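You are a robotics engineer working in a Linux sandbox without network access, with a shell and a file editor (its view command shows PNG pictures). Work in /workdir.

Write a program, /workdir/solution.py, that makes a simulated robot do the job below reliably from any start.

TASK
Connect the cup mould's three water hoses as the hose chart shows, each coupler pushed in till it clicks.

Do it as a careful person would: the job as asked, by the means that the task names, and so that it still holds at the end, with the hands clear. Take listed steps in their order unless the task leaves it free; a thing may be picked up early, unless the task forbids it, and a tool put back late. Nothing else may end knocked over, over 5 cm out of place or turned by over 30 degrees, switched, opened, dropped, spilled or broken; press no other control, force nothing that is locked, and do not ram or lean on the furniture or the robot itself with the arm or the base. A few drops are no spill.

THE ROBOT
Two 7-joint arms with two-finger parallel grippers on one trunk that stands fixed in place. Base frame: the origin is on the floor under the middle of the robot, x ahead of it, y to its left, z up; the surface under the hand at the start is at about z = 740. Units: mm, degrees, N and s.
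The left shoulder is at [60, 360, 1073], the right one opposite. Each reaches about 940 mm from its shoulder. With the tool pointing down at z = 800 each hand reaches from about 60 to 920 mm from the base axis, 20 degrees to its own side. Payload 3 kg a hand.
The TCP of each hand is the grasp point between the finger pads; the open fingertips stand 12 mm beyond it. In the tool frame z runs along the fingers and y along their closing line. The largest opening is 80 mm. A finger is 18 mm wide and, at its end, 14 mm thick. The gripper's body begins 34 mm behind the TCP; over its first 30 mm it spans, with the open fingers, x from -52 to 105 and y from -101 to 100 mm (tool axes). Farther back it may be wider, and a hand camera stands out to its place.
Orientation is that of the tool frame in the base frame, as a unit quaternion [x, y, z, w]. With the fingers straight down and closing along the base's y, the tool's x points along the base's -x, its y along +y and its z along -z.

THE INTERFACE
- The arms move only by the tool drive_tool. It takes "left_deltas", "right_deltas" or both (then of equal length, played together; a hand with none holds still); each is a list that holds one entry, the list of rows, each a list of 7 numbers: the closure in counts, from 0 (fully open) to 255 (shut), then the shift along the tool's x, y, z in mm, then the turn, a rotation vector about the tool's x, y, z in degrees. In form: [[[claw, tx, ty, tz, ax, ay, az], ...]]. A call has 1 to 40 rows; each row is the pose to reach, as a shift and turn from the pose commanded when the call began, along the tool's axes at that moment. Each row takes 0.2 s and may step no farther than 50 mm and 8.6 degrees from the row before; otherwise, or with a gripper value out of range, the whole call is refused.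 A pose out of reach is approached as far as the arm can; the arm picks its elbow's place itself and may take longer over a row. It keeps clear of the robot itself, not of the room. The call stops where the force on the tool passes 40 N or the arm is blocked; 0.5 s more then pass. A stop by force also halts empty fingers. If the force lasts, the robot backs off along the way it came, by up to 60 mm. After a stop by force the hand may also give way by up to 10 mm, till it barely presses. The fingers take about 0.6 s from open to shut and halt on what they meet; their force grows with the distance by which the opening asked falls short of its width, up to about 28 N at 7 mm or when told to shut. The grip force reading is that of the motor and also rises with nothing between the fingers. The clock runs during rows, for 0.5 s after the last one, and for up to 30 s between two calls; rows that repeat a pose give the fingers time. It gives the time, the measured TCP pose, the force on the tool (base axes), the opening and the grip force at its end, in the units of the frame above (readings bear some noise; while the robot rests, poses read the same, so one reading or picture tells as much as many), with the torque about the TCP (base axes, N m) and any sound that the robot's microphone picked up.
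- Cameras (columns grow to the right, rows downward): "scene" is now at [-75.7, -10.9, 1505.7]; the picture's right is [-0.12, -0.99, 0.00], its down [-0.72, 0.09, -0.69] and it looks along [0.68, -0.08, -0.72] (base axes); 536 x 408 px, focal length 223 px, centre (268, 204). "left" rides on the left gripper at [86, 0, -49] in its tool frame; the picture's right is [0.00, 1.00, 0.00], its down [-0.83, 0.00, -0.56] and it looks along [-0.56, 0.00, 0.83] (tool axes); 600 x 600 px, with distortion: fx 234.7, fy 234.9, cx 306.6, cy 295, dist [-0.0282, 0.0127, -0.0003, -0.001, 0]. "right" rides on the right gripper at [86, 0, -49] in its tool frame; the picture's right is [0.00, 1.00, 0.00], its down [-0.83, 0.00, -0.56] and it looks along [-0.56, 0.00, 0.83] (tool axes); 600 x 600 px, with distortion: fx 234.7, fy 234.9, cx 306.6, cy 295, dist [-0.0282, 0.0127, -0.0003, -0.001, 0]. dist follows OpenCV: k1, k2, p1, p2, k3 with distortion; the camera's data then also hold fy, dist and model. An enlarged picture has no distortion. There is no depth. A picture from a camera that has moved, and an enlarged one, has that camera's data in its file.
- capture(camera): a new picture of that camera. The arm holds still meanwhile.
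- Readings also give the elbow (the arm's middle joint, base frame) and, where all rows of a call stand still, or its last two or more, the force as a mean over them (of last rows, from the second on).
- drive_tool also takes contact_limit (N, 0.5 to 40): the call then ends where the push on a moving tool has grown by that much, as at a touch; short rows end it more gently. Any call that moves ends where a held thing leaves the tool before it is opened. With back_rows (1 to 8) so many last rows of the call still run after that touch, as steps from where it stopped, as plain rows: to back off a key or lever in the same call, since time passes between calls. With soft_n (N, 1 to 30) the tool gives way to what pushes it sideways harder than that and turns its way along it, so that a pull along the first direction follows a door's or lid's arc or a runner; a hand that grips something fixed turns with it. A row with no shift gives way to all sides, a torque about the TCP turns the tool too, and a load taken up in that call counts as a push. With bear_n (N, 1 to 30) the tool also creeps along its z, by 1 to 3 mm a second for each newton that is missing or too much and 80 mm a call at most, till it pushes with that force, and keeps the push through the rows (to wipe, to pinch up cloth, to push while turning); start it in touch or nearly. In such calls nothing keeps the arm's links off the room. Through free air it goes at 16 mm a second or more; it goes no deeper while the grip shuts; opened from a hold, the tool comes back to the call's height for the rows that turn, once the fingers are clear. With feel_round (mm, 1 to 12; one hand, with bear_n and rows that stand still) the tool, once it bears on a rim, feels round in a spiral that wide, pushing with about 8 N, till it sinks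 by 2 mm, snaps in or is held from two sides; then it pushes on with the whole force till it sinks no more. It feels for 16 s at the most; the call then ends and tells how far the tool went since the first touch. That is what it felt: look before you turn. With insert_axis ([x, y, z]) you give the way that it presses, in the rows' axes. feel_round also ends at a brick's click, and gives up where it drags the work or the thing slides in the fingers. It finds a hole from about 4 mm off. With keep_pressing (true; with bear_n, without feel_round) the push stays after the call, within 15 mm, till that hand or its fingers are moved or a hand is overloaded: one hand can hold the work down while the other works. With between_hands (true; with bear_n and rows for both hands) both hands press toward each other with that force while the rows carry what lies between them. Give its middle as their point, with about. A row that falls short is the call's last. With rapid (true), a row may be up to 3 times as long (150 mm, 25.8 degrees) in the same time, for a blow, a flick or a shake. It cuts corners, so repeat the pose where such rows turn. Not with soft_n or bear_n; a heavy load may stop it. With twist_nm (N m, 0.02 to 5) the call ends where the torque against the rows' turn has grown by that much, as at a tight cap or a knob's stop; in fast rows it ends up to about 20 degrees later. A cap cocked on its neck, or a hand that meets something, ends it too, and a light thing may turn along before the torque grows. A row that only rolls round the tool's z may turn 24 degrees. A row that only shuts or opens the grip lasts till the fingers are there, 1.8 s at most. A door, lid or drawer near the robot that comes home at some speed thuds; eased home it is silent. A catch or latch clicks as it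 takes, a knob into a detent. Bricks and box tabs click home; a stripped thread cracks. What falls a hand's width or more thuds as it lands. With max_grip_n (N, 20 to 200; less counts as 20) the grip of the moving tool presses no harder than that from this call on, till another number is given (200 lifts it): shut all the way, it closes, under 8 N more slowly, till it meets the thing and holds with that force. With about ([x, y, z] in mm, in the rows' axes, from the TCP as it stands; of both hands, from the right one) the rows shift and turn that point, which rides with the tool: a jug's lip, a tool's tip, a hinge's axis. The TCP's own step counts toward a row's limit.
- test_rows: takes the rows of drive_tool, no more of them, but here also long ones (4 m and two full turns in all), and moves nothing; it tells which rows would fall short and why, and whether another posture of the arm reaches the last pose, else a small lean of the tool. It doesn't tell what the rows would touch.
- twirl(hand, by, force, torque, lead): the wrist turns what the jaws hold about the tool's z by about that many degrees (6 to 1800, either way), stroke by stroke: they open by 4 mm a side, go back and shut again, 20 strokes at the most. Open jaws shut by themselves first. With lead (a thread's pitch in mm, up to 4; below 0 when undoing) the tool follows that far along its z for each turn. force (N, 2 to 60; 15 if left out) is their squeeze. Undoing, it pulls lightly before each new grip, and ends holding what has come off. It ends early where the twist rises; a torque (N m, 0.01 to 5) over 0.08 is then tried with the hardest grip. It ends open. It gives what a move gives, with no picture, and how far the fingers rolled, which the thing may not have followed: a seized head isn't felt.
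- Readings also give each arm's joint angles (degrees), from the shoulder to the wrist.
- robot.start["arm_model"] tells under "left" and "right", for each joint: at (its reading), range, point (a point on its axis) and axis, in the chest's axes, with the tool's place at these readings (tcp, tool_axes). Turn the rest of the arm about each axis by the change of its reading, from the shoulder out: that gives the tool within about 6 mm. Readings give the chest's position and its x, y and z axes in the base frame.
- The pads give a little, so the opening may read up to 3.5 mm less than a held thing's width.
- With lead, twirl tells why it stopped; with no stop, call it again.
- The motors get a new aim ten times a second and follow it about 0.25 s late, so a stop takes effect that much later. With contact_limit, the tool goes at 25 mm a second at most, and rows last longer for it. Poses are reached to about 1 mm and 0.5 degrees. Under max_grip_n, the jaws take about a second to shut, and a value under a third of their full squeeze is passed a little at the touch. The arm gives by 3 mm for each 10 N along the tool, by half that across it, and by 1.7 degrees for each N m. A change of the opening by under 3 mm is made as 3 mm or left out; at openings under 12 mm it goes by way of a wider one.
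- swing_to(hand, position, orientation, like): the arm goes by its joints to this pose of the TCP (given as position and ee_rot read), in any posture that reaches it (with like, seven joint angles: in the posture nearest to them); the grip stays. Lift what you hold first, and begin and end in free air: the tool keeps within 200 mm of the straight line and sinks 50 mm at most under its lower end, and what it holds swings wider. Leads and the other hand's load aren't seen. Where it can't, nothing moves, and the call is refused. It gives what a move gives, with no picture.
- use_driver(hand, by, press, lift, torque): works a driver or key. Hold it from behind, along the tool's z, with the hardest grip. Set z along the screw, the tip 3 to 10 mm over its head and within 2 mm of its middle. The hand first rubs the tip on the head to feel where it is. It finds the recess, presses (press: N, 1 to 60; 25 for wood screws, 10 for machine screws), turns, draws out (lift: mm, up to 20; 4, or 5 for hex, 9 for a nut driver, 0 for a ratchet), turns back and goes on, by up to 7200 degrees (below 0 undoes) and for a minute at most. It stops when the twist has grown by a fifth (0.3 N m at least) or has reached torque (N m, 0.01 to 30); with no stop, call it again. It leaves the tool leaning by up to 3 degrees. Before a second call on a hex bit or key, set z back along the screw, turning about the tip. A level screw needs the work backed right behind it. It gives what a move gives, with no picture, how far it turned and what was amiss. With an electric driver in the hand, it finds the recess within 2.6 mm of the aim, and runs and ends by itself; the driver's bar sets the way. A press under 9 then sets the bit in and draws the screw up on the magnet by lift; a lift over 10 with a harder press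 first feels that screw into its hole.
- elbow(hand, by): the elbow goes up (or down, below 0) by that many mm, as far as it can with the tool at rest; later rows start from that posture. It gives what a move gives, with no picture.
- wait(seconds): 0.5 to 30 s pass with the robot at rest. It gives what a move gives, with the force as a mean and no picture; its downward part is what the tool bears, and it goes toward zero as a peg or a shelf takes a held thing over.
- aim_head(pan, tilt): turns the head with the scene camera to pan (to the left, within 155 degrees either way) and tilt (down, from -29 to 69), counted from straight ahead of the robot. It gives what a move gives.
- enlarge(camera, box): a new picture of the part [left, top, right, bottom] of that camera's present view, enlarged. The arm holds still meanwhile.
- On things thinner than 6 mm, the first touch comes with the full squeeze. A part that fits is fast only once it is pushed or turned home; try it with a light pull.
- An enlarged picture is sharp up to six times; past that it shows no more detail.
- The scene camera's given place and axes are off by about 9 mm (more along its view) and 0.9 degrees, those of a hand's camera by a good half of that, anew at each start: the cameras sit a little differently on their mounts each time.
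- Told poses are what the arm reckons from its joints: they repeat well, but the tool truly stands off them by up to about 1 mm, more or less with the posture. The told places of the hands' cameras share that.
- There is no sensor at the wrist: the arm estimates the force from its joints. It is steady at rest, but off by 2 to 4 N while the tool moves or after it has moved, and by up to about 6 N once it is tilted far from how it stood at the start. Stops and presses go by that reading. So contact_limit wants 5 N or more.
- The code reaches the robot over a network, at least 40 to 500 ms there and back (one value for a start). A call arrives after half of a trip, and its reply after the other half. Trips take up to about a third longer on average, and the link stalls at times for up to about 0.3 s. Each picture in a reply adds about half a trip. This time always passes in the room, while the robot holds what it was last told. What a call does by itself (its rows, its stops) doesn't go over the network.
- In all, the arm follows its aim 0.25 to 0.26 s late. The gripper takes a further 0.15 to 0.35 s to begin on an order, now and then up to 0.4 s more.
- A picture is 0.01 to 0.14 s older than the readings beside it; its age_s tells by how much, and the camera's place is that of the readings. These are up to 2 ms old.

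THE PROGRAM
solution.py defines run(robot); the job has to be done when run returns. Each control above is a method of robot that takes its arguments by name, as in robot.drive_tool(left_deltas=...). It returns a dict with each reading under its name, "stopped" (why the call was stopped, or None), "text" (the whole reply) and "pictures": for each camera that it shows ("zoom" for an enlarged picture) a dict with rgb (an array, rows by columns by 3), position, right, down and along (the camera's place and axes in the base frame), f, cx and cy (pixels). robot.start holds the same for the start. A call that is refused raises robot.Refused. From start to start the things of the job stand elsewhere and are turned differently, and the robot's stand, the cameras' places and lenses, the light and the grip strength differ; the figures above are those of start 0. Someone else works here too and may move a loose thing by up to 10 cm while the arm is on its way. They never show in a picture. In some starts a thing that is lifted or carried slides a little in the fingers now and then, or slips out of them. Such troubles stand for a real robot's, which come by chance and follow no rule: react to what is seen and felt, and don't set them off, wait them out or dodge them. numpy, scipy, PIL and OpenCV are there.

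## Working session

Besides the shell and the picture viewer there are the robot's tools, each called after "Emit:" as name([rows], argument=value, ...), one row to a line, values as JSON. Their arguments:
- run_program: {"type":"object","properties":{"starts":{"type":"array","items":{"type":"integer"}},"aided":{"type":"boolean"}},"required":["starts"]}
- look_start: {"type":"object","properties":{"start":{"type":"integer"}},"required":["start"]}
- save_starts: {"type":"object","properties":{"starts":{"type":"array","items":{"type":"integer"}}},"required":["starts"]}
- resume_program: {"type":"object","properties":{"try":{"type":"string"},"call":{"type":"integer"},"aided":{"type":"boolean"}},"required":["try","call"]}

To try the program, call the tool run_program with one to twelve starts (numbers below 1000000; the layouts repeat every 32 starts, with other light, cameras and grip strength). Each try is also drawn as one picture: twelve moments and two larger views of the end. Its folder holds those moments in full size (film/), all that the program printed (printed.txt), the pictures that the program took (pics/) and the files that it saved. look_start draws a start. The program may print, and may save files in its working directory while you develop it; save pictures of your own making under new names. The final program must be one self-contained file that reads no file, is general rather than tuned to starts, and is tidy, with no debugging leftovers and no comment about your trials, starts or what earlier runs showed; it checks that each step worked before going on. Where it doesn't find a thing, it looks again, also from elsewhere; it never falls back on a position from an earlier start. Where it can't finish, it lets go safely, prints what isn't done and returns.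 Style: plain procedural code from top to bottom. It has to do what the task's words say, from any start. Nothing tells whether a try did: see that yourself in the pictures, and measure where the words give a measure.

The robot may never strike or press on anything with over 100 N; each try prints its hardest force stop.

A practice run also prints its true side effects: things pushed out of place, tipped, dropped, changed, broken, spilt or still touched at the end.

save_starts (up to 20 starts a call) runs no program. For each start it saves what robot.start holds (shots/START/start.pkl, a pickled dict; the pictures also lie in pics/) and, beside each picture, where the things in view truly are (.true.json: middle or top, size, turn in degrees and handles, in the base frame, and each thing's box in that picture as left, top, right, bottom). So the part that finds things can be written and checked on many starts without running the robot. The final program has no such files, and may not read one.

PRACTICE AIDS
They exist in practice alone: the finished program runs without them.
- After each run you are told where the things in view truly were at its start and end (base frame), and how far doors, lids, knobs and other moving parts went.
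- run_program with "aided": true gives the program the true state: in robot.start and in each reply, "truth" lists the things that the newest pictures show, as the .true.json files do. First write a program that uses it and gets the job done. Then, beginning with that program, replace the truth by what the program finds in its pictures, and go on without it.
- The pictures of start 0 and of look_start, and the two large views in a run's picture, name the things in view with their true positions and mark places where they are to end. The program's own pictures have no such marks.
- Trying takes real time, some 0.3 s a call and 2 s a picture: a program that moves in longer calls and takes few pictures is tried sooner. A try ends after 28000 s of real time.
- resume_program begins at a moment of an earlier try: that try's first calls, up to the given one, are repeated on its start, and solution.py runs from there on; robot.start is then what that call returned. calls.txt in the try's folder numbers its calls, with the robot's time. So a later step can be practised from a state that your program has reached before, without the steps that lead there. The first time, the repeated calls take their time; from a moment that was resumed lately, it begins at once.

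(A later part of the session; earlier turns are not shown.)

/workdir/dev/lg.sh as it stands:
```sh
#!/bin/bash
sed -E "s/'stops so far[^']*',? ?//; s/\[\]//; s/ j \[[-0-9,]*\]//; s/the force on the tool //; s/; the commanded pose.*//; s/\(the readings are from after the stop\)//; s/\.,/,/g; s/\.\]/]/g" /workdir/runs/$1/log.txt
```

Emit:
run_program(starts=[153,185,84,116,60,86,76,47,48,50])

```text
start 153: the program ran to its end; ended at 520 s after 258 calls; force stops 0; side effects: none; picture: runs/022_start153/film.png
truly, at the start (base frame, mm): blue hose middle [522.0, 109.0, 747.0]; blue coupler middle [593.0, 211.0, 749.0], turned 26.0 degrees; blue coupler middle [648.0, 117.0, 749.0], turned 40.0 degrees; black hose middle [508.0, 38.0, 746.0]; black coupler middle [631.0, 42.0, 750.0], turned 156.0 degrees; black coupler middle [591.0, -59.0, 749.0], turned -23.0 degrees; red hose middle [526.0, -230.0, 745.0]; red coupler middle [630.0, -116.0, 749.0], turned 19.0 degrees; red coupler middle [671.0, -281.0, 749.0], turned 0.0 degrees; steel dowel middle [590.0, -605.0, 768.0], turned -90.0 degrees; finger pad middle [508.0, -616.0, 755.0], turned -90.0 degrees; steel dowel middle [646.0, -605.0, 768.0], turned -90.0 degrees; dowel block middle [618.0, -605.0, 751.0], turned -90.0 degrees
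truly, at the end (base frame, mm): blue hose middle [606.0, 64.0, 773.0]; blue coupler middle [714.0, 148.0, 790.0], turned -86.0 degrees; blue coupler middle [714.0, -20.0, 790.0], turned -85.0 degrees; black hose middle [603.0, -140.0, 774.0]; black coupler middle [714.0, -80.0, 790.0], turned -86.0 degrees; black coupler middle [714.0, -200.0, 790.0], turned -86.0 degrees; red hose middle [617.0, 35.0, 781.0]; red coupler middle [714.0, 211.0, 790.0], turned -83.0 degrees; red coupler middle [714.0, -140.0, 790.0], turned -89.0 degrees; steel dowel middle [646.0, -605.0, 768.0], turned -90.0 degrees; steel dowel middle [590.0, -605.0, 768.0], turned -90.0 degrees; dowel block middle [618.0, -605.0, 751.0], turned -90.0 degrees; finger pad middle [508.0, -616.0, 755.0], turned -90.0 degrees; gripper finger middle [508.0, -729.0, 780.0], turned 90.0 degrees; riser block middle [548.0, 770.0, 762.0], turned -90.0 degrees; locating ring middle [703.0, 817.0, 745.0], turned -90.0 degrees
All three hoses are connected.

start 185: the program ran to its end; ended at 563 s after 258 calls; force stops 0; side effects: none; picture: runs/022_start185/film.png
truly, at the start (base frame, mm): blue hose middle [522.0, 110.0, 747.0]; blue coupler middle [593.0, 211.0, 749.0], turned 26.0 degrees; blue coupler middle [648.0, 118.0, 749.0], turned 40.0 degrees; black hose middle [508.0, 38.0, 746.0]; black coupler middle [631.0, 43.0, 750.0], turned 156.0 degrees; black coupler middle [591.0, -59.0, 749.0], turned -23.0 degrees; red hose middle [527.0, -230.0, 745.0]; red coupler middle [630.0, -116.0, 749.0], turned 19.0 degrees; red coupler middle [672.0, -281.0, 749.0], turned 0.0 degrees
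truly, at the end (base frame, mm): blue hose middle [606.0, 64.0, 773.0]; blue coupler middle [714.0, 148.0, 790.0], turned -88.0 degrees; blue coupler middle [714.0, -20.0, 790.0], turned -81.0 degrees; black hose middle [603.0, -140.0, 774.0]; black coupler middle [714.0, -80.0, 790.0], turned -87.0 degrees; black coupler middle [714.0, -200.0, 790.0], turned -82.0 degrees; red hose middle [617.0, 36.0, 781.0]; red coupler middle [714.0, 212.0, 790.0], turned -85.0 degrees; red coupler middle [714.0, -139.0, 790.0], turned -78.0 degrees; steel dowel middle [646.0, -605.0, 768.0], turned -90.0 degrees; steel dowel middle [590.0, -605.0, 768.0], turned -90.0 degrees; dowel block middle [618.0, -605.0, 751.0], turned -90.0 degrees; finger pad middle [508.0, -616.0, 755.0], turned -90.0 degrees; gripper finger middle [508.0, -728.0, 780.0], turned 90.0 degrees; riser block middle [548.0, 770.0, 762.0], turned -90.0 degrees; locating ring middle [703.0, 817.0, 745.0], turned -90.0 degrees
All three hoses are connected.

start 84: the program ran to its end; ended at 503 s after 258 calls; force stops 0; side effects: none; picture: runs/022_start84/film.png
truly, at the start (base frame, mm): blue hose middle [532.0, -60.0, 751.0]; blue coupler middle [628.0, 10.0, 750.0], turned -170.0 degrees; blue coupler middle [654.0, -65.0, 750.0], turned -158.0 degrees; black hose middle [557.0, -48.0, 745.0]; black coupler middle [680.0, -40.0, 749.0], turned -24.0 degrees; black coupler middle [641.0, -144.0, 749.0], turned -24.0 degrees; red hose middle [513.0, -373.0, 745.0]; red coupler middle [624.0, -266.0, 749.0], turned 15.0 degrees; red coupler middle [655.0, -433.0, 749.0], turned -4.0 degrees
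truly, at the end (base frame, mm): blue hose middle [606.0, -36.0, 773.0]; blue coupler middle [714.0, 48.0, 790.0], turned -87.0 degrees; blue coupler middle [715.0, -120.0, 790.0], turned -38.0 degrees; black hose middle [603.0, -240.0, 774.0]; black coupler middle [714.0, -180.0, 790.0], turned -89.0 degrees; black coupler middle [715.0, -300.0, 790.0], turned -18.0 degrees; red hose middle [616.0, -63.0, 781.0]; red coupler middle [714.0, 112.0, 790.0], turned -85.0 degrees; red coupler middle [714.0, -239.0, 790.0], turned 101.0 degrees; riser block middle [548.0, 670.0, 762.0], turned -90.0 degrees; steel dowel middle [646.0, -705.0, 768.0], turned -90.0 degrees; steel dowel middle [590.0, -705.0, 768.0], turned -90.0 degrees; dowel block middle [618.0, -705.0, 751.0], turned -90.0 degrees; locating ring middle [703.0, 717.0, 745.0], turned -90.0 degrees; finger pad middle [508.0, -716.0, 755.0], turned -90.0 degrees; bush block middle [708.0, 800.0, 754.0], turned -90.0 degrees
All three hoses are connected.

start 116: the program ran to its end; ended at 442 s after 249 calls; force stops 0; side effects: none; picture: runs/022_start116/film.png
truly, at the start (base frame, mm): blue hose middle [532.0, -60.0, 751.0]; blue coupler middle [628.0, 9.0, 750.0], turned -170.0 degrees; blue coupler middle [654.0, -65.0, 750.0], turned -158.0 degrees; black hose middle [557.0, -48.0, 745.0]; black coupler middle [680.0, -40.0, 749.0], turned -24.0 degrees; black coupler middle [641.0, -144.0, 749.0], turned -24.0 degrees; red hose middle [513.0, -373.0, 745.0]; red coupler middle [624.0, -266.0, 749.0], turned 15.0 degrees; red coupler middle [654.0, -434.0, 749.0], turned -4.0 degrees; hose chart middle [939.0, -83.0, 873.0], turned -89.0 degrees
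truly, at the end (base frame, mm): blue hose middle [606.0, -36.0, 773.0]; blue coupler middle [714.0, 48.0, 790.0], turned -85.0 degrees; blue coupler middle [714.0, -120.0, 790.0], turned -88.0 degrees; black hose middle [603.0, -240.0, 774.0]; black coupler middle [714.0, -180.0, 790.0], turned -86.0 degrees; black coupler middle [714.0, -300.0, 790.0], turned -77.0 degrees; red hose middle [617.0, -65.0, 781.0]; red coupler middle [714.0, 111.0, 790.0], turned -83.0 degrees; red coupler middle [714.0, -240.0, 790.0], turned 64.0 degrees; riser block middle [548.0, 670.0, 762.0], turned -90.0 degrees; steel dowel middle [646.0, -705.0, 768.0], turned -90.0 degrees; steel dowel middle [590.0, -705.0, 768.0], turned -90.0 degrees; dowel block middle [618.0, -705.0, 751.0], turned -90.0 degrees; locating ring middle [703.0, 717.0, 745.0], turned -90.0 degrees; finger pad middle [508.0, -716.0, 755.0], turned -90.0 degrees; gripper finger middle [508.0, -829.0, 780.0], turned 90.0 degrees
All three hoses are connected.

start 60: the program ran to its end; ended at 427 s after 240 calls; force stops 0; side effects: none; picture: runs/022_start60/film.png
truly, at the start (base frame, mm): blue hose middle [488.0, 68.0, 748.0]; blue coupler middle [601.0, 117.0, 749.0], turned -31.0 degrees; blue coupler middle [602.0, 17.0, 750.0], turned -160.0 degrees; black hose middle [548.0, 0.0, 745.0]; black coupler middle [672.0, 18.0, 749.0], turned -18.0 degrees; black coupler middle [638.0, -87.0, 749.0], turned -17.0 degrees; red hose middle [482.0, -232.0, 745.0]; red coupler middle [632.0, -199.0, 749.0], turned -16.0 degrees; red coupler middle [571.0, -357.0, 749.0], turned -35.0 degrees
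truly, at the end (base frame, mm): blue hose middle [606.0, -37.0, 773.0]; blue coupler middle [714.0, 48.0, 790.0], turned -87.0 degrees; blue coupler middle [714.0, -120.0, 790.0], turned -81.0 degrees; black hose middle [603.0, -240.0, 774.0]; black coupler middle [715.0, -180.0, 790.0], turned -88.0 degrees; black coupler middle [715.0, -300.0, 790.0], turned -85.0 degrees; red hose middle [617.0, -65.0, 781.0]; red coupler middle [714.0, 112.0, 790.0], turned -87.0 degrees; red coupler middle [715.0, -239.0, 790.0], turned -87.0 degrees; riser block middle [548.0, 670.0, 762.0], turned -90.0 degrees; steel dowel middle [646.0, -705.0, 768.0], turned -90.0 degrees; steel dowel middle [590.0, -705.0, 768.0], turned -90.0 degrees; dowel block middle [618.0, -705.0, 751.0], turned -90.0 degrees; locating ring middle [703.0, 717.0, 745.0], turned -90.0 degrees; finger pad middle [508.0, -716.0, 755.0], turned -90.0 degrees; riser block middle [548.0, 745.0, 762.0], turned -90.0 degrees
All three hoses are connected.

start 86: the program ran to its end; ended at 405 s after 225 calls; force stops 0; side effects: none; picture: runs/022_start86/film.png
truly, at the start (base frame, mm): blue hose middle [444.0, 29.0, 745.0]; blue coupler middle [559.0, 81.0, 749.0], turned -1.0 degrees; blue coupler middle [556.0, -29.0, 749.0], turned -3.0 degrees; black hose middle [553.0, -307.0, 749.0]; black coupler middle [502.0, -178.0, 749.0], turned 149.0 degrees; black coupler middle [418.0, -315.0, 749.0], turned -141.0 degrees; red hose middle [525.0, -289.0, 745.0]; red coupler middle [665.0, -223.0, 749.0], turned -30.0 degrees; red coupler middle [639.0, -393.0, 749.0], turned -11.0 degrees
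truly, at the end (base frame, mm): blue hose middle [606.0, 14.0, 775.0]; blue coupler middle [714.0, 98.0, 790.0], turned -87.0 degrees; blue coupler middle [714.0, -70.0, 790.0], turned -87.0 degrees; black hose middle [603.0, -190.0, 777.0]; black coupler middle [715.0, -250.0, 790.0], turned -91.0 degrees; black coupler middle [715.0, -130.0, 790.0], turned 100.0 degrees; red hose middle [617.0, -16.0, 785.0]; red coupler middle [714.0, 161.0, 790.0], turned -87.0 degrees; red coupler middle [714.0, -189.0, 790.0], turned -91.0 degrees; steel dowel middle [646.0, -655.0, 768.0], turned -90.0 degrees; steel dowel middle [590.0, -655.0, 768.0], turned -90.0 degrees; dowel block middle [618.0, -655.0, 751.0], turned -90.0 degrees; finger pad middle [508.0, -666.0, 755.0], turned -90.0 degrees; riser block middle [548.0, 720.0, 762.0], turned -90.0 degrees; locating ring middle [703.0, 767.0, 745.0], turned -90.0 degrees; riser block middle [548.0, 795.0, 762.0], turned -90.0 degrees
All three hoses are connected.

start 76: the program ran to its end; ended at 503 s after 254 calls; force stops 0; side effects: none; picture: runs/022_start76/film.png
truly, at the start (base frame, mm): blue hose middle [411.0, -12.0, 745.0]; blue coupler middle [515.0, 71.0, 749.0], turned 28.0 degrees; blue coupler middle [529.0, -83.0, 757.0], turned -19.0 degrees; black hose middle [469.0, -113.0, 749.0]; black coupler middle [593.0, -107.0, 749.0], turned -95.0 degrees; black coupler middle [557.0, -195.0, 750.0], turned 166.0 degrees; red hose middle [503.0, -209.0, 745.0]; red coupler middle [655.0, -183.0, 749.0], turned -24.0 degrees; red coupler middle [585.0, -338.0, 749.0], turned -24.0 degrees
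truly, at the end (base frame, mm): blue hose middle [606.0, 14.0, 773.0]; blue coupler middle [714.0, 98.0, 790.0], turned -86.0 degrees; blue coupler middle [714.0, -70.0, 790.0], turned 81.0 degrees; black hose middle [603.0, -189.0, 774.0]; black coupler middle [714.0, -130.0, 790.0], turned -89.0 degrees; black coupler middle [714.0, -250.0, 790.0], turned -82.0 degrees; red hose middle [617.0, -15.0, 781.0]; red coupler middle [714.0, 161.0, 790.0], turned -87.0 degrees; red coupler middle [714.0, -190.0, 790.0], turned -90.0 degrees; steel dowel middle [646.0, -655.0, 768.0], turned -90.0 degrees; steel dowel middle [590.0, -655.0, 768.0], turned -90.0 degrees; dowel block middle [618.0, -655.0, 751.0], turned -90.0 degrees; finger pad middle [508.0, -666.0, 755.0], turned -90.0 degrees; riser block middle [548.0, 720.0, 762.0], turned -90.0 degrees; locating ring middle [703.0, 767.0, 745.0], turned -90.0 degrees; riser block middle [548.0, 795.0, 762.0], turned -90.0 degrees
All three hoses are connected.

start 47: the program ran to its end; ended at 423 s after 228 calls; force stops 0; side effects: none; picture: runs/022_start47/film.png
truly, at the start (base frame, mm): blue hose middle [450.0, 88.0, 745.0]; blue coupler middle [540.0, 175.0, 749.0], turned 19.0 degrees; blue coupler middle [574.0, 71.0, 749.0], turned 16.0 degrees; black hose middle [518.0, -184.0, 745.0]; black coupler middle [630.0, -128.0, 749.0], turned 0.0 degrees; black coupler middle [632.0, -238.0, 749.0], turned 2.0 degrees; red hose middle [490.0, -245.0, 747.0]; red coupler middle [629.0, -177.0, 749.0], turned 56.0 degrees; red coupler middle [606.0, -346.0, 749.0], turned 31.0 degrees; steel dowel middle [590.0, -655.0, 768.0], turned -90.0 degrees; steel dowel middle [646.0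, -655.0, 768.0], turned -90.0 degrees; dowel block middle [618.0, -655.0, 751.0], turned -90.0 degrees
truly, at the end (base frame, mm): blue hose middle [606.0, 14.0, 772.0]; blue coupler middle [714.0, 98.0, 790.0], turned -86.0 degrees; blue coupler middle [714.0, -70.0, 789.0], turned -77.0 degrees; black hose middle [603.0, -190.0, 774.0]; black coupler middle [714.0, -130.0, 790.0], turned -88.0 degrees; black coupler middle [715.0, -250.0, 790.0], turned -87.0 degrees; red hose middle [617.0, -15.0, 781.0]; red coupler middle [714.0, 162.0, 790.0], turned -87.0 degrees; red coupler middle [714.0, -189.0, 790.0], turned -88.0 degrees; steel dowel middle [646.0, -655.0, 768.0], turned -90.0 degrees; steel dowel middle [590.0, -655.0, 768.0], turned -90.0 degrees; dowel block middle [618.0, -655.0, 751.0], turned -90.0 degrees; finger pad middle [508.0, -666.0, 755.0], turned -90.0 degrees; riser block middle [548.0, 720.0, 762.0], turned -90.0 degrees; locating ring middle [703.0, 767.0, 745.0], turned -90.0 degrees; riser block middle [548.0, 795.0, 762.0], turned -90.0 degrees
All three hoses are connected.

start 48: the program ran to its end; ended at 433 s after 247 calls; force stops 0; side effects: none; picture: runs/022_start48/film.png
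truly, at the start (base frame, mm): blue hose middle [501.0, 199.0, 747.0]; blue coupler middle [634.0, 215.0, 749.0], turned -25.0 degrees; blue coupler middle [566.0, 81.0, 750.0], turned 168.0 degrees; black hose middle [554.0, 78.0, 745.0]; black coupler middle [677.0, 105.0, 749.0], turned -16.0 degrees; black coupler middle [652.0, -2.0, 749.0], turned -11.0 degrees; red hose middle [521.0, -197.0, 745.0]; red coupler middle [640.0, -101.0, 749.0], turned 10.0 degrees; red coupler middle [656.0, -270.0, 749.0], turned -9.0 degrees; steel dowel middle [590.0, -605.0, 768.0], turned -90.0 degrees; steel dowel middle [646.0, -605.0, 768.0], turned -90.0 degrees; dowel block middle [618.0, -605.0, 751.0], turned -90.0 degrees
truly, at the end (base frame, mm): blue hose middle [606.0, 64.0, 773.0]; blue coupler middle [714.0, 148.0, 790.0], turned -88.0 degrees; blue coupler middle [714.0, -20.0, 790.0], turned -75.0 degrees; black hose middle [603.0, -140.0, 774.0]; black coupler middle [715.0, -80.0, 790.0], turned -87.0 degrees; black coupler middle [715.0, -200.0, 790.0], turned -81.0 degrees; red hose middle [617.0, 35.0, 781.0]; red coupler middle [714.0, 211.0, 790.0], turned -57.0 degrees; red coupler middle [714.0, -139.0, 790.0], turned -82.0 degrees; steel dowel middle [646.0, -605.0, 768.0], turned -90.0 degrees; steel dowel middle [590.0, -605.0, 768.0], turned -90.0 degrees; dowel block middle [618.0, -605.0, 751.0], turned -90.0 degrees; finger pad middle [508.0, -616.0, 755.0], turned -90.0 degrees; gripper finger middle [508.0, -728.0, 780.0], turned 90.0 degrees; riser block middle [548.0, 770.0, 762.0], turned -90.0 degrees; locating ring middle [703.0, 817.0, 745.0], turned -90.0 degrees
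All three hoses are connected.

start 50: the program ran to its end; ended at 409 s after 225 calls; force stops 0; side effects: none; picture: runs/022_start50/film.png
truly, at the start (base frame, mm): blue hose middle [461.0, 148.0, 748.0]; blue coupler middle [579.0, 186.0, 749.0], turned -34.0 degrees; blue coupler middle [569.0, 81.0, 750.0], turned -150.0 degrees; black hose middle [531.0, 57.0, 745.0]; black coupler middle [649.0, 97.0, 749.0], turned -9.0 degrees; black coupler middle [637.0, -13.0, 749.0], turned -7.0 degrees; red hose middle [478.0, -142.0, 745.0]; red coupler middle [607.0, -59.0, 749.0], turned 4.0 degrees; red coupler middle [604.0, -229.0, 749.0], turned -15.0 degrees; steel dowel middle [590.0, -555.0, 768.0], turned -90.0 degrees
truly, at the end (base frame, mm): blue hose middle [606.0, 114.0, 773.0]; blue coupler middle [714.0, 198.0, 790.0], turned -87.0 degrees; blue coupler middle [714.0, 30.0, 790.0], turned -87.0 degrees; black hose middle [603.0, -90.0, 774.0]; black coupler middle [714.0, -30.0, 790.0], turned -89.0 degrees; black coupler middle [715.0, -150.0, 790.0], turned -32.0 degrees; red hose middle [617.0, 86.0, 781.0]; red coupler middle [714.0, 262.0, 790.0], turned -87.0 degrees; red coupler middle [714.0, -89.0, 790.0], turned 83.0 degrees; steel dowel middle [646.0, -555.0, 768.0], turned -90.0 degrees; steel dowel middle [590.0, -555.0, 768.0], turned -90.0 degrees; dowel block middle [618.0, -555.0, 751.0], turned -90.0 degrees; finger pad middle [508.0, -566.0, 755.0], turned -90.0 degrees; gripper finger middle [508.0, -678.0, 780.0], turned 90.0 degrees; riser block middle [548.0, 820.0, 762.0], turned -90.0 degrees; gripper finger middle [508.0, -861.0, 780.0], turned -90.0 degrees
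All three hoses are connected.
```

```bash
cd /workdir/dev; python3 sm.py 022
```

```text
== 47 | 32 clear:3 | 47 clear:R | 62 r:4 ok | 82 r:2 ok | 102 r:1 again ok | 126 l:F ok | 148 r:R | 165 l:R ok | 187 r:3 ok | CHECK DONE 228
== 48 | 32 clear:F | 49 clear:1 | 64 clear:R | 81 r:4 ok | 101 r:2 ok | 121 l:1 again ok | 147 l:F ok | 167 r:R | 183 l:R ok | 206 r:3 ok | CHECK DONE 247
== 50 | 32 clear:F | 49 clear:1 | 64 clear:R | 81 r:4 ok | 101 r:2 ok | 121 l:1 ok | 143 l:F ok | 163 l:R ok | 184 r:3 ok | CHECK DONE 225
== 60 | 32 clear:F | 49 clear:1 | 64 clear:R | 81 r:4 ok | 101 r:2 ok | 121 r:1 ok | 141 l:F ok | 163 plug:R | 180 r:R ok | 201 r:3 ok | CHECK DONE 240
== 76 | 32 clear:R | 47 clear:R | 62 r:4 ok | 82 clear:R | 97 clear:3 | 112 r:2 ok | 132 clear:R | 147 l:F ok | 169 r:1 ok | 191 l:R ok | 213 r:3 ok | CHECK DONE 254
== 84 | 32 clear:F | 49 clear:F | 64 clear:1 | 79 clear:R | 96 r:4 ok | 116 r:2 ok | 136 r:1 ok | 156 l:F ok | 178 r:R | 195 l:R ok | 217 r:3 ok | CHECK DONE 258
== 86 | 32 turn:2 | 47 r:2 ok | 67 plug:4 | 82 r:4 ok | 102 r:1 ok | 122 l:F ok | 144 plug:R | 161 l:R ok | 184 r:3 ok | CHECK DONE 225
== 116 | 32 clear:F !drag | 46 clear:F !drag | 60 clear:F | 75 clear:1 | 90 clear:R | 105 r:4 ok | 125 r:2 ok | 145 r:1 ok | 165 l:F ok | 187 r:R ok | 210 r:3 ok | CHECK DONE 249
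== 153 | 32 clear:2 | 49 clear:F | 64 clear:1 | 79 clear:R | 96 r:4 ok | 116 r:2 ok | 136 l:1 ok | 158 l:F ok | 178 r:R | 194 l:R ok | 217 r:3 ok | CHECK DONE 258
== 185 | 32 clear:2 | 49 clear:F | 64 clear:1 | 79 clear:R | 96 r:4 ok | 116 r:2 ok | 136 l:1 ok | 158 l:F ok | 178 r:R | 194 l:R ok | 217 r:3 ok | CHECK DONE 258
```

```bash
cd /workdir/dev; cat mk.sh; ./mk.sh main.py; wc ../solution.py; awk 'length>120' ../solution.py | head; sed -n 1,420p ../solution.py
```

```text
#!/bin/bash
cd /workdir/dev; cat p1_head.py p2_geo.py p3_ports.py p4_coup.py p5_move.py p6_plan.py p7_act.py "$@" > ../solution.py; python3 -m py_compile ../solution.py
 1189  7626 58670 ../solution.py
"""Connect the cup mould's three water hoses as the hose chart shows.

Lengths are in mm, angles in degrees and forces in N. A pose is [x, y, z, yaw, pitch] in the
base frame. A hand at yaw 0 and pitch 0 points down with its camera behind it; pitch leans
its fingers forward. A coupler's pose is that of the joint between its sleeve and its
hexagon, heading for the nipple, with the hexagon's roll as a sixth number.
"""
import itertools

import cv2
import numpy as np
from scipy.ndimage import map_coordinates
from scipy.optimize import least_squares, minimize
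from scipy.spatial.distance import cdist
from scipy.spatial.transform import Rotation

HANDS = {"left": 1, "right": -1}
SHOULDERS = {hand: np.array([60.0, 360.0 * side, 1073.0]) for hand, side in HANDS.items()}
PORTS = ("RETURN", "FLOW", "1", "2", "3", "4")
COLOURS = ("black", "blue", "red")
UP = np.array([0.0, 0.0, 1.0])

TABLE_Z = 740.0
TABLE_DEPTH = 330.0  # from the ports to the front edge
PORT_HEIGHT = 50.0
HANGING_HEIGHT = 36.0  # of a hose that is plugged in at both ends
BLOCK_HEIGHT = 100.0
CHART_AT = 200.0  # behind the ports
MANIFOLD_PITCH = 64.0
MOULD_PITCH = 60.0

SLEEVE_RADIUS = 8.8
HOSE_RADIUS = 3.5
HOSE_AT, CONE_AT, GRIP_AT, SHOULDER_AT, TIP_AT = -28.2, -22.4, -12.0, 12.0, 24.8

LEAN = 15.0  # keeps the gripper's body off the block while a coupler is held level
SEAT = np.array([0.0, 0.0, -5.5, -LEAN])
SLEEVE_OPENING, HOSE_OPENING = 28.0, 22.0
HOSE_GRIP_HEIGHT = 7.5
MOST_STEPS, MOST_FAILURES = 60, 14  # in all, and in a row


# ---------------------------------------------------------------- geometry

def frame(yaw, pitch=0.0, roll=0.0):
    """Matrix whose columns are forward, left and up."""
    return Rotation.from_euler("ZYX", [yaw, -pitch, roll], degrees=True).as_matrix()


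def place(pose, points):
    """Base coordinates of points given as forward, left and up of a pose."""
    return pose[:3] + np.asarray(points, float) @ frame(*pose[3:5]).T


def relative(pose, points):
    """Forward, left and up of a pose for points given in base coordinates."""
    return (np.asarray(points)[..., :3] - pose[:3]) @ frame(*pose[3:5])


def shifted(pose, forward=0.0, left=0.0, up=0.0, yaw=0.0, pitch=0.0):
    """A pose moved along its own level axes."""
    return pose[:5] + np.r_[frame(pose[3]) @ [forward, left, up], yaw, pitch]


def lattice(*axes):
    """All combinations of the given values, one to a row."""
    return np.stack(np.meshgrid(*axes, indexing="ij"), -1).reshape(-1, len(axes)).astype(float)


def rings(count, *sections):
    """Points round the forward axis, for sections given as place and radius."""
    turn = np.arange(count) * 2 * np.pi / count
    return np.vstack([np.c_[np.full(count, at), r * np.cos(turn), r * np.sin(turn)] for at, r in sections])


def wrapped(angle, middle=0.0):
    return (angle - middle + 180) % 360 - 180 + middle


# ---------------------------------------------------------------- pictures

def ramp(values, none, full):
    return np.clip((values - none) / (full - none), 0, 1)


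def camera(picture, mount):
    """The pinhole camera of a picture, corrected by the shift and turn of its mount."""
    axes = np.array([picture["right"], picture["down"], picture["along"]])
    return {"at": picture["position"] + mount[:3] @ axes,
            "axes": Rotation.from_rotvec(mount[3:], degrees=True).as_matrix() @ axes,
            "f": picture["f"], "centre": np.array([picture["cx"], picture["cy"]]) - 0.5}


def view_of(picture, mount):
    """A camera together with maps, from 0 to 1, of how much each pixel shows each colour."""
    rgb = cv2.GaussianBlur(picture["rgb"].astype(np.float32), (0, 0), 0.7)
    tint = np.log((rgb + 8) / (rgb[..., 1:2] + 8))
    cast = np.median(np.vstack([tint[np.abs(tint).max(2) < 0.28], np.zeros(3)]), 0)
    red, _, blue = np.float32(tint - cast).transpose(2, 0, 1)
    view = dict(camera(picture, mount), picture=picture)
    view["brass"] = ramp(-blue, 0.1, 0.5) * ramp(red, -0.06, 0.04) * ramp(red, 0.75, 0.5)
    view["red"] = ramp(red, 0.2, 0.7) * (1 - view["brass"])
    view["blue"] = ramp(blue - red, 0.25, 0.85)
    coloured = np.clip(view["brass"] + view["red"] + view["blue"], 0, 1)
    light = rgb.max(2)
    ground = np.percentile(light[:400][coloured[:400] < 0.5], 60)
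    view["black"] = ramp(light / ground, 0.72, 0.47) * (1 - coloured)
    return view


def project(view, points):
    seen = (np.asarray(points) - view["at"]) @ view["axes"].T
    return seen[..., :2] / np.maximum(seen[..., 2:], 1) * view["f"] + view["centre"]


def back_project(view, pixels, origin, normal=UP):
    """Where the pixels' rays meet the plane through origin."""
    flat = (np.asarray(pixels, float) - view["centre"]) / view["f"]
    rays = np.concatenate([flat, np.ones_like(flat[..., :1])], -1) @ view["axes"]
    return view["at"] + rays * ((origin - view["at"]) @ normal / (rays @ normal))[..., None]


def sample(view, name, points):
    """A colour map's values at points in space; 0 outside the picture."""
    pixels = project(view, points)
    return map_coordinates(view[name], [pixels[..., 1], pixels[..., 0]], order=1)


def outline(view, points):
    """The convex outline of points in the picture, in sixteenths of a pixel."""
    return cv2.convexHull(np.clip(project(view, points) * 16, -1e6, 1e6).round().astype(np.int32))


def blobs(mask, least, most=np.inf):
    """Centres of a mask's patches with an area in the given range."""
    _, _, stats, centres = cv2.connectedComponentsWithStats(mask.astype(np.uint8))
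    return centres[1:][(stats[1:, 4] >= least) & (stats[1:, 4] <= most)]


# ---------------------------------------------------------------- seeing the ports and the chart

def hexagon_scores(view, pose, left, right, height):
    """Match a port's hexagon on the face round a pose, every half millimetre: +1 for brass
    on steel, -1 for steel on brass. Gives the scores and their places."""
    rim = 17
    across, up = np.meshgrid(np.arange(left + rim, -right - rim - 0.1, -0.5),
                             np.arange(-height - rim, height + rim + 0.1, 0.5))
    points = place(pose, np.stack([0 * up, across, up], -1))
    grain = np.indices(up.shape).sum(0) % 2 * 0.05  # keeps plain patches from matching
    face = np.float32(sample(view, "brass", points) + grain)
    across, up = np.abs(np.meshgrid(*[np.arange(-rim, rim + 0.1, 0.5)] * 2))
    size = np.maximum(across, across / 2 + up * 0.866)
    pattern = np.clip((11 - size) / 1.5 + 0.5, 0, 1).astype(np.float32)
    counted = ((np.hypot(across, up) > 7) & (size < 14.5)).astype(np.float32)
    scores = cv2.matchTemplate(face, pattern, cv2.TM_CCOEFF_NORMED, mask=counted)
    return scores, points[2 * rim:-2 * rim, 2 * rim:-2 * rim]


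def find_row(view):
    """Rough poses of all six ports, or None: four brass rings in a line, and to their left
    the manifold's pair, of which FLOW is under the blue label."""
    spots = back_project(view, blobs(view["brass"] > 0.4, 12, 2000), UP * (TABLE_Z + PORT_HEIGHT))
    for first, last in itertools.permutations(spots, 2):
        across = first - last
        if abs(np.linalg.norm(across) - 3 * MOULD_PITCH) > 12 or across[1] < 2 * MOULD_PITCH:
            continue
        mould = np.linspace(first, last, 4)
        if cdist(mould, spots).min(1).max() > 5:
            continue
        yaw = np.degrees(np.arctan2(-across[0], across[1]))
        scores, points = hexagon_scores(view, np.r_[first, yaw, 0], 400, -80, 20)
        scores, step = cv2.dilate(-scores, np.ones((5, 7))), int(2 * MANIFOLD_PITCH)
        pairs = (scores[:, :-step] + scores[:, step:]) / 2
        if pairs.max() < 0.7:
            continue
        row, column = np.unravel_index(pairs.argmax(), pairs.shape)
        poses = [np.r_[point, yaw, 0] for point in (points[row, column], points[row, column + step], *mould)]
        label = lattice([0], range(-24, 25, 4), range(24, 43, 3))
        poses[:2] = sorted(poses[:2], key=lambda pose: sample(view, "blue", place(pose, label)).mean())
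        return dict(zip(PORTS, poses))
    return None


def find_port(view, name, pose, reach):
    """The middle of a port on the face within reach of a pose, or None."""
    scores, points = hexagon_scores(view, pose, reach, reach, reach)
    scores = scores if name.isdigit() else -scores
    if scores.max() < 0.82:
        return None
    peak = points[np.unravel_index(scores.argmax(), scores.shape)]
    weight = np.maximum(scores - scores.max() + 0.06, 0) * (np.linalg.norm(points - peak, axis=2) < 3)
    return np.tensordot(weight, points, 2) / weight.sum()


def find_pads(views):
    """The open finger pads, each as the first picture, its place and its pixel. They are
    the dark patches that stay put while the hand moves."""
    light = np.percentile([view["picture"]["rgb"].max(2) for view in views], 65, axis=0)
    dark, ground = np.percentile(light[350:460, 140:470], [4, 50])
    mask = cv2.morphologyEx(np.uint8(light < 0.62 * dark + 0.38 * ground), cv2.MORPH_OPEN, np.ones((5, 5)))
    pairs = []
    for side in (-1, 1):
        pad = place(views[0]["hand"], [0, side * (views[0]["opening"] / 2 + 5.2), -2.3])
        pairs += [(views[0]["picture"], pad, pixel) for pixel in blobs(mask, 1200, 4000)
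                  if np.linalg.norm(pixel - project(views[0], pad)) < 50]
    return pairs


def fit_row(sights, pads, mount, row):
    """The camera's mount and the ports' poses that best explain where ports and pads were
    seen, and how far they miss."""
    gaps = np.array([np.linalg.norm(row[name][:2] - row["1"][:2]) for name in PORTS[:2]])

    def ports(x):
        lefts = np.r_[gaps + x[11], -MOULD_PITCH * np.arange(4)]
        return dict(zip(PORTS, x[6:9] + np.outer(lefts, frame(x[9], 0, x[10])[:, 1])))

    def miss(x, picture, point, pixel):
        eye = camera(picture, x[:6])
        return (project(eye, point) - pixel) * ((point - eye["at"]) @ eye["axes"][2]) / eye["f"]

    def errors(x):
        points = ports(x)
        misses = [miss(x, picture, points[name], pixel) for picture, name, pixel in sights]
        misses += [2 * miss(x, *pad) for pad in pads]
        return np.r_[np.ravel(misses), x[:3] / 15, x[3:6], (x[8] - TABLE_Z - PORT_HEIGHT) / 5, x[10]]

    fit = least_squares(errors, np.r_[mount, row["1"][:4], 0, 0], loss="soft_l1", f_scale=0.5)
    row = {name: np.r_[point, fit.x[9], 0] for name, point in ports(fit.x).items()}
    return fit.x[:6], row, np.percentile(np.abs(fit.fun), 80)


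def calibrate(views, row):
    """A hand camera's mount and the ports' poses as that arm reckons them, or None."""
    mount, pads = np.zeros(6), find_pads(views)
    row = find_row(views[0]) or row
    for reach in (24, 14, 6):
        sights = []
        for view, name in itertools.product(views, PORTS):
            view = dict(view, **camera(view["picture"], mount))
            point = find_port(view, name, row[name], reach)
            if point is not None:
                sights.append((view["picture"], name, project(view, point)))
        mount, row, misfit = fit_row(sights, pads, mount, row)
    on_mould = sum(name.isdigit() for _, name, _ in sights)
    return (mount, row) if on_mould > 9 and len(sights) - on_mould > 1 and misfit < 1 else None


def read_chart(view, middle):
    """The left and the right port of each hose, or None. The chart stands behind the ports
    and draws them in their order, with a line in its hose's colour coming down from each."""
    lefts = range(300, -300, -1)
    points = place(middle, lattice([CHART_AT], lefts, range(20, 200))).reshape(len(lefts), -1, 3)
    shown = np.array([sample(view, colour, points) for colour in COLOURS])
    readings = []
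    for line in np.where(shown.max(0) > 0.4, shown.argmax(0), -1).T:
        crossed = [COLOURS[index] for index, run in itertools.groupby(line) if index >= 0 and 2 < len(list(run)) < 14]
        if sorted(crossed) == sorted(2 * COLOURS):
            readings.append(crossed)
    best = max(readings, key=readings.count, default=None)
    if readings.count(best) < 10:
        return None
    return {colour: [name for name, drawn in zip(PORTS, best) if drawn == colour] for colour in COLOURS}


# ---------------------------------------------------------------- seeing the couplers

COUPLER_PARTS = ((1, rings(12, (HOSE_AT - 10, HOSE_RADIUS), (HOSE_AT, HOSE_RADIUS))),
                 (1, rings(24, (HOSE_AT, 6), (CONE_AT, SLEEVE_RADIUS), (0, SLEEVE_RADIUS))),
                 (2, rings(6, (0, 10.3), (SHOULDER_AT, 10.3))),
                 (2, rings(12, (SHOULDER_AT, 4.3), (TIP_AT - 2.6, 4.3), (TIP_AT, 2.6))))


def find_couplers(view, hidden):
    """Rough poses of the loose couplers, as pairs of colour and pose. Brass that is seen
    within one of the hidden bodies doesn't count."""
    brass = np.uint8(view["brass"] > 0.5)
    for body in hidden:
        cv2.fillConvexPoly(brass, outline(view, body), 0, shift=4)
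    spots = back_project(view, np.argwhere(brass)[:, ::-1], UP * (TABLE_Z + 12))
    spots = np.unique((spots / 2).round(), axis=0) * 2
    spots = spots[np.linalg.norm(spots - view["at"], axis=1) < 700]
    yaws = np.arange(-180, 180, 8)
    turns = np.array([frame(yaw).T for yaw in yaws])

    def share(name, forward, left):
        return sample(view, name, spots[:, None, None] + lattice(forward, left, [0]) @ turns).mean(-1)

    head = (2 * share("brass", [-3, 3], [-7, 0, 7]) + share("brass", [9, 13], [0])) / 3
    head -= (share("brass", [13], [-9, 9]) + share("brass", [23], [0])) / 6
    scores = np.array([np.minimum(head + 0.2, sleeve + 0.2) + head + sleeve + share(colour, [-40, -46], [0]) / 3
                       - share(colour, [-14, -26], [-14, 14]) / 3
                       for colour in COLOURS for sleeve in [share(colour, [-12, -20, -28], [-6, 0, 6])]])
    found = []
    while scores.size and scores.max() > 2.4:
        colour, spot, turn = np.unravel_index(scores.argmax(), scores.shape)
        pose = np.r_[spots[spot], yaws[turn], 0]
        found.append((COLOURS[colour], np.r_[shifted(pose, -SHOULDER_AT / 2), 0]))
        scores[:, cdist(spots, place(pose, [[0, 0, 0], [9, 0, 0]])).min(1) < 14] = 0
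    return found


def trace_hose(view, colour, coupler, height=6.0):
    """Poses along a coupler's hose, 6 mm apart, each heading for the coupler. Where another
    hose covers it, the trace follows that one till its own colour shows again."""
    view = dict(view, cover=sum(view[other] for other in (*COLOURS, "brass") if other != colour))
    start = back_project(view, project(view, place(coupler, [HOSE_AT, 0, 0])), UP * (TABLE_Z + height))
    poses, seen = [np.r_[start, coupler[3], 0]], 1
    bends = lattice(range(-30, 31, 3), range(-20, 21, 4))
    while len(poses) < min(seen + 16, 80):
        yaws = np.radians(poses[-1][3] + bends[:, :1] + bends[:, 1:] * np.arange(6))
        ahead = np.stack([np.cos(yaws), np.sin(yaws), 0 * yaws], -1)
        lines = poses[-1][:3] - 6 * ahead.cumsum(1)
        band = np.array([lines + left * np.cross(UP, ahead) for left in (-2, 0, 2, -7.5, 7.5)])
        shown = sample(view, colour, band)
        ridge = shown[:3].mean(0) - 0.9 * shown[3:].max(0)
        scores = (ridge + 0.3 * sample(view, "cover", lines)) @ [0.25, 0.2, 0.15, 0.15, 0.15, 0.1]
        best = np.argmax(scores - np.sum((bends / 70) ** 2, 1))
        if scores[best] < 0.15:
            break
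        poses.append(np.r_[lines[best, 0], np.degrees(yaws[best, 0]), 0])
        if ridge[best, :2].min() > 0.3:
            seen = len(poses)
    return np.array(poses[:seen])


def centre_on_hose(views, colour, guess, eye):
    """The pose on a hose's middle line near a guess, or None. The guess was seen from eye,
    and the hose may stand off the table anywhere along that line of sight."""
    sight = (eye - guess[:3]) / (eye - guess[:3])[2]
    shifts, turns = lattice(range(-9, 10), range(-4, 80, 2)), lattice(range(-30, 31, 5), range(-36, 37, 9))
    middles = guess[:3] + shifts @ [frame(guess[3])[:, 1], sight]
    band = lattice([-2, 0, 2, -6.5, 6.5], range(-14, 15, 7), [0])[:, [1, 0, 2]].reshape(5, -1, 3)
    shown = [[sample(view, colour, middles[:, None, None] + band @ frame(guess[3] + yaw, pitch).T).mean(-1)
              for yaw, pitch in turns] for view in views]
    ridge = (np.mean(shown, 0) @ [0.35, 0.3, 0.35, -0.3, -0.3]).T
    middle, turn = np.unravel_index(np.argmax(ridge - shifts[:, 1:] / 800), ridge.shape)
    return np.r_[middles[middle], guess[3] + turns[turn, 0], 0] if ridge[middle, turn] > 0.5 else None


def gap_at(view, colour, port):
    """How far the coupler in a port stands out from home; None if none is in it."""
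    gaps = np.arange(-3, 14, 0.5)

    def share(name, forward):
        patch = lattice(forward, [-5, -2, 2, 5], [SLEEVE_RADIUS - 1])
        return sample(view, name, [place(port, patch - [SHOULDER_AT + gap, 0, 0]) for gap in gaps]).mean(1)

    sleeve, head = share(colour, range(-20, 0)), share("brass", range(1, 8))
    best = np.argmax(head - share("brass", range(-7, 0)))
    return gaps[best] if min(sleeve[best], head[best]) > 0.45 else None


def coupler_misfit(views, colour, guess):
    """A function that tells how badly a coupler's pose explains the pictures: -1 where all
    of its outline is filled with the right colours, +1 where none is."""
    costs = []
    for view in views:
        area = 800 * (view["f"] / np.linalg.norm(guess[:3] - view["at"])) ** 2 * len(views)
        costs.append([np.float32((1 - 2 * view[name]) / area) for name in (colour, "brass")])

    def misfit(pose):
        axes, total = frame(*pose[3:6]), 0.0
        for view, cost in zip(views, costs):
            from_behind = (pose[:3] - view["at"]) @ axes[:, 0] > 0
            labels = np.zeros(cost[0].shape, np.uint8)
            for label, points in COUPLER_PARTS[::-1 if from_behind else 1]:
                cv2.fillConvexPoly(labels, outline(view, pose[:3] + points @ axes.T), label, shift=4)
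            x, y, width, height = cv2.boundingRect(labels)
            box = np.s_[y:y + height, x:x + width]
            total += sum(cost[k][box][labels[box] == k + 1].sum() for k in (0, 1))
        return total

    return misfit


def refine(cost, start, steps):
    """The values near start at which a cost is least, and that cost."""
    for scale in (1, 0.5, 0.25):
        simplex = np.vstack([start, start + np.diag(steps) * scale])
        best = minimize(cost, start, method="Nelder-Mead", options={"initial_simplex": simplex, "maxfev": 250})
        start = best.x
    return start, best.fun


def fit_coupler(views, colour, guess):
    """The pose of a lying coupler and its misfit. Two views also give its height."""
    misfit = coupler_misfit(views, colour, guess)
    ray = views[0]["at"] - guess[:3]
    ray = np.r_[ray / ray[2], 0, 0, 0]
    heights = TABLE_Z + SLEEVE_RADIUS + np.arange(0, 40, 3)
    start = min((guess + ray * (height - guess[2]) for height in heights), key=misfit)
    return refine(lambda pose: misfit(pose) + (pose[4] / 150) ** 2, start, [2, 2, 3, 6, 5, 15])


def fit_held(view, expected, play):
    """How the coupler sits in the fingers, and how clearly that shows. The seat is its grip
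    point's offset forward, left and up from the TCP and its pitch against the hand. From
    behind, the sleeve mirrors the room, so this goes by its round edges, not its colour."""
    light = cv2.GaussianBlur(np.log(view["picture"]["rgb"] + np.float32(12)), (0, 0), 1.6)
    down, right = np.gradient(light, axis=(0, 1))
    weight = ((right ** 2 + down ** 2).sum(2) + 0.008 ** 2) ** -0.8
    edges = dict(view, upright=(right ** 2 - down ** 2).sum(2) * weight, slanted=2 * (right * down).sum(2) * weight)
    top, low, around = np.r_[36:145:6], np.r_[205:245:5, 300:340:5], np.r_[-30:211:12]
    rims = ((0, SLEEVE_RADIUS, top), (CONE_AT, SLEEVE_RADIUS, top), (CONE_AT, SLEEVE_RADIUS, low), (HOSE_AT, 6, around))
    along, radius, turn = np.vstack([lattice([at - GRIP_AT], [r], turns) for at, r, turns in rims]).T
    turn = np.radians(turn) + [[0], [0.01]]
    arcs = np.stack([0 * turn + along, radius * np.cos(turn), radius * np.sin(turn)], -1)
    splits = np.cumsum([len(turns) for _, _, turns in rims[:-1]])

    def scores(seats):
        turns = Rotation.from_euler("Y", -seats[:, 3:], degrees=True).as_matrix()
        points, beside = place(view["hand"], seats[:, None, :3] + arcs[:, None] @ turns.transpose(0, 2, 1))
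        pixels = project(view, points)
        run = project(view, beside) - pixels
        slope = 2 * np.arctan2(run[..., 1], run[..., 0])
        match = -np.cos(slope) * sample(edges, "upright", points) - np.sin(slope) * sample(edges, "slanted", points)
        front, rear, under, ring = [part.mean(1) for part in np.split(match, splits, 1)]
        apart = ramp(np.subtract(*np.split(pixels[..., 1], splits, 1)[:2]).mean(1), 4, 12)  # else one edge counts twice
        doubt = np.sum(((seats - expected) / [4 * play, 10, 100, 200]) ** 2, 1)
```

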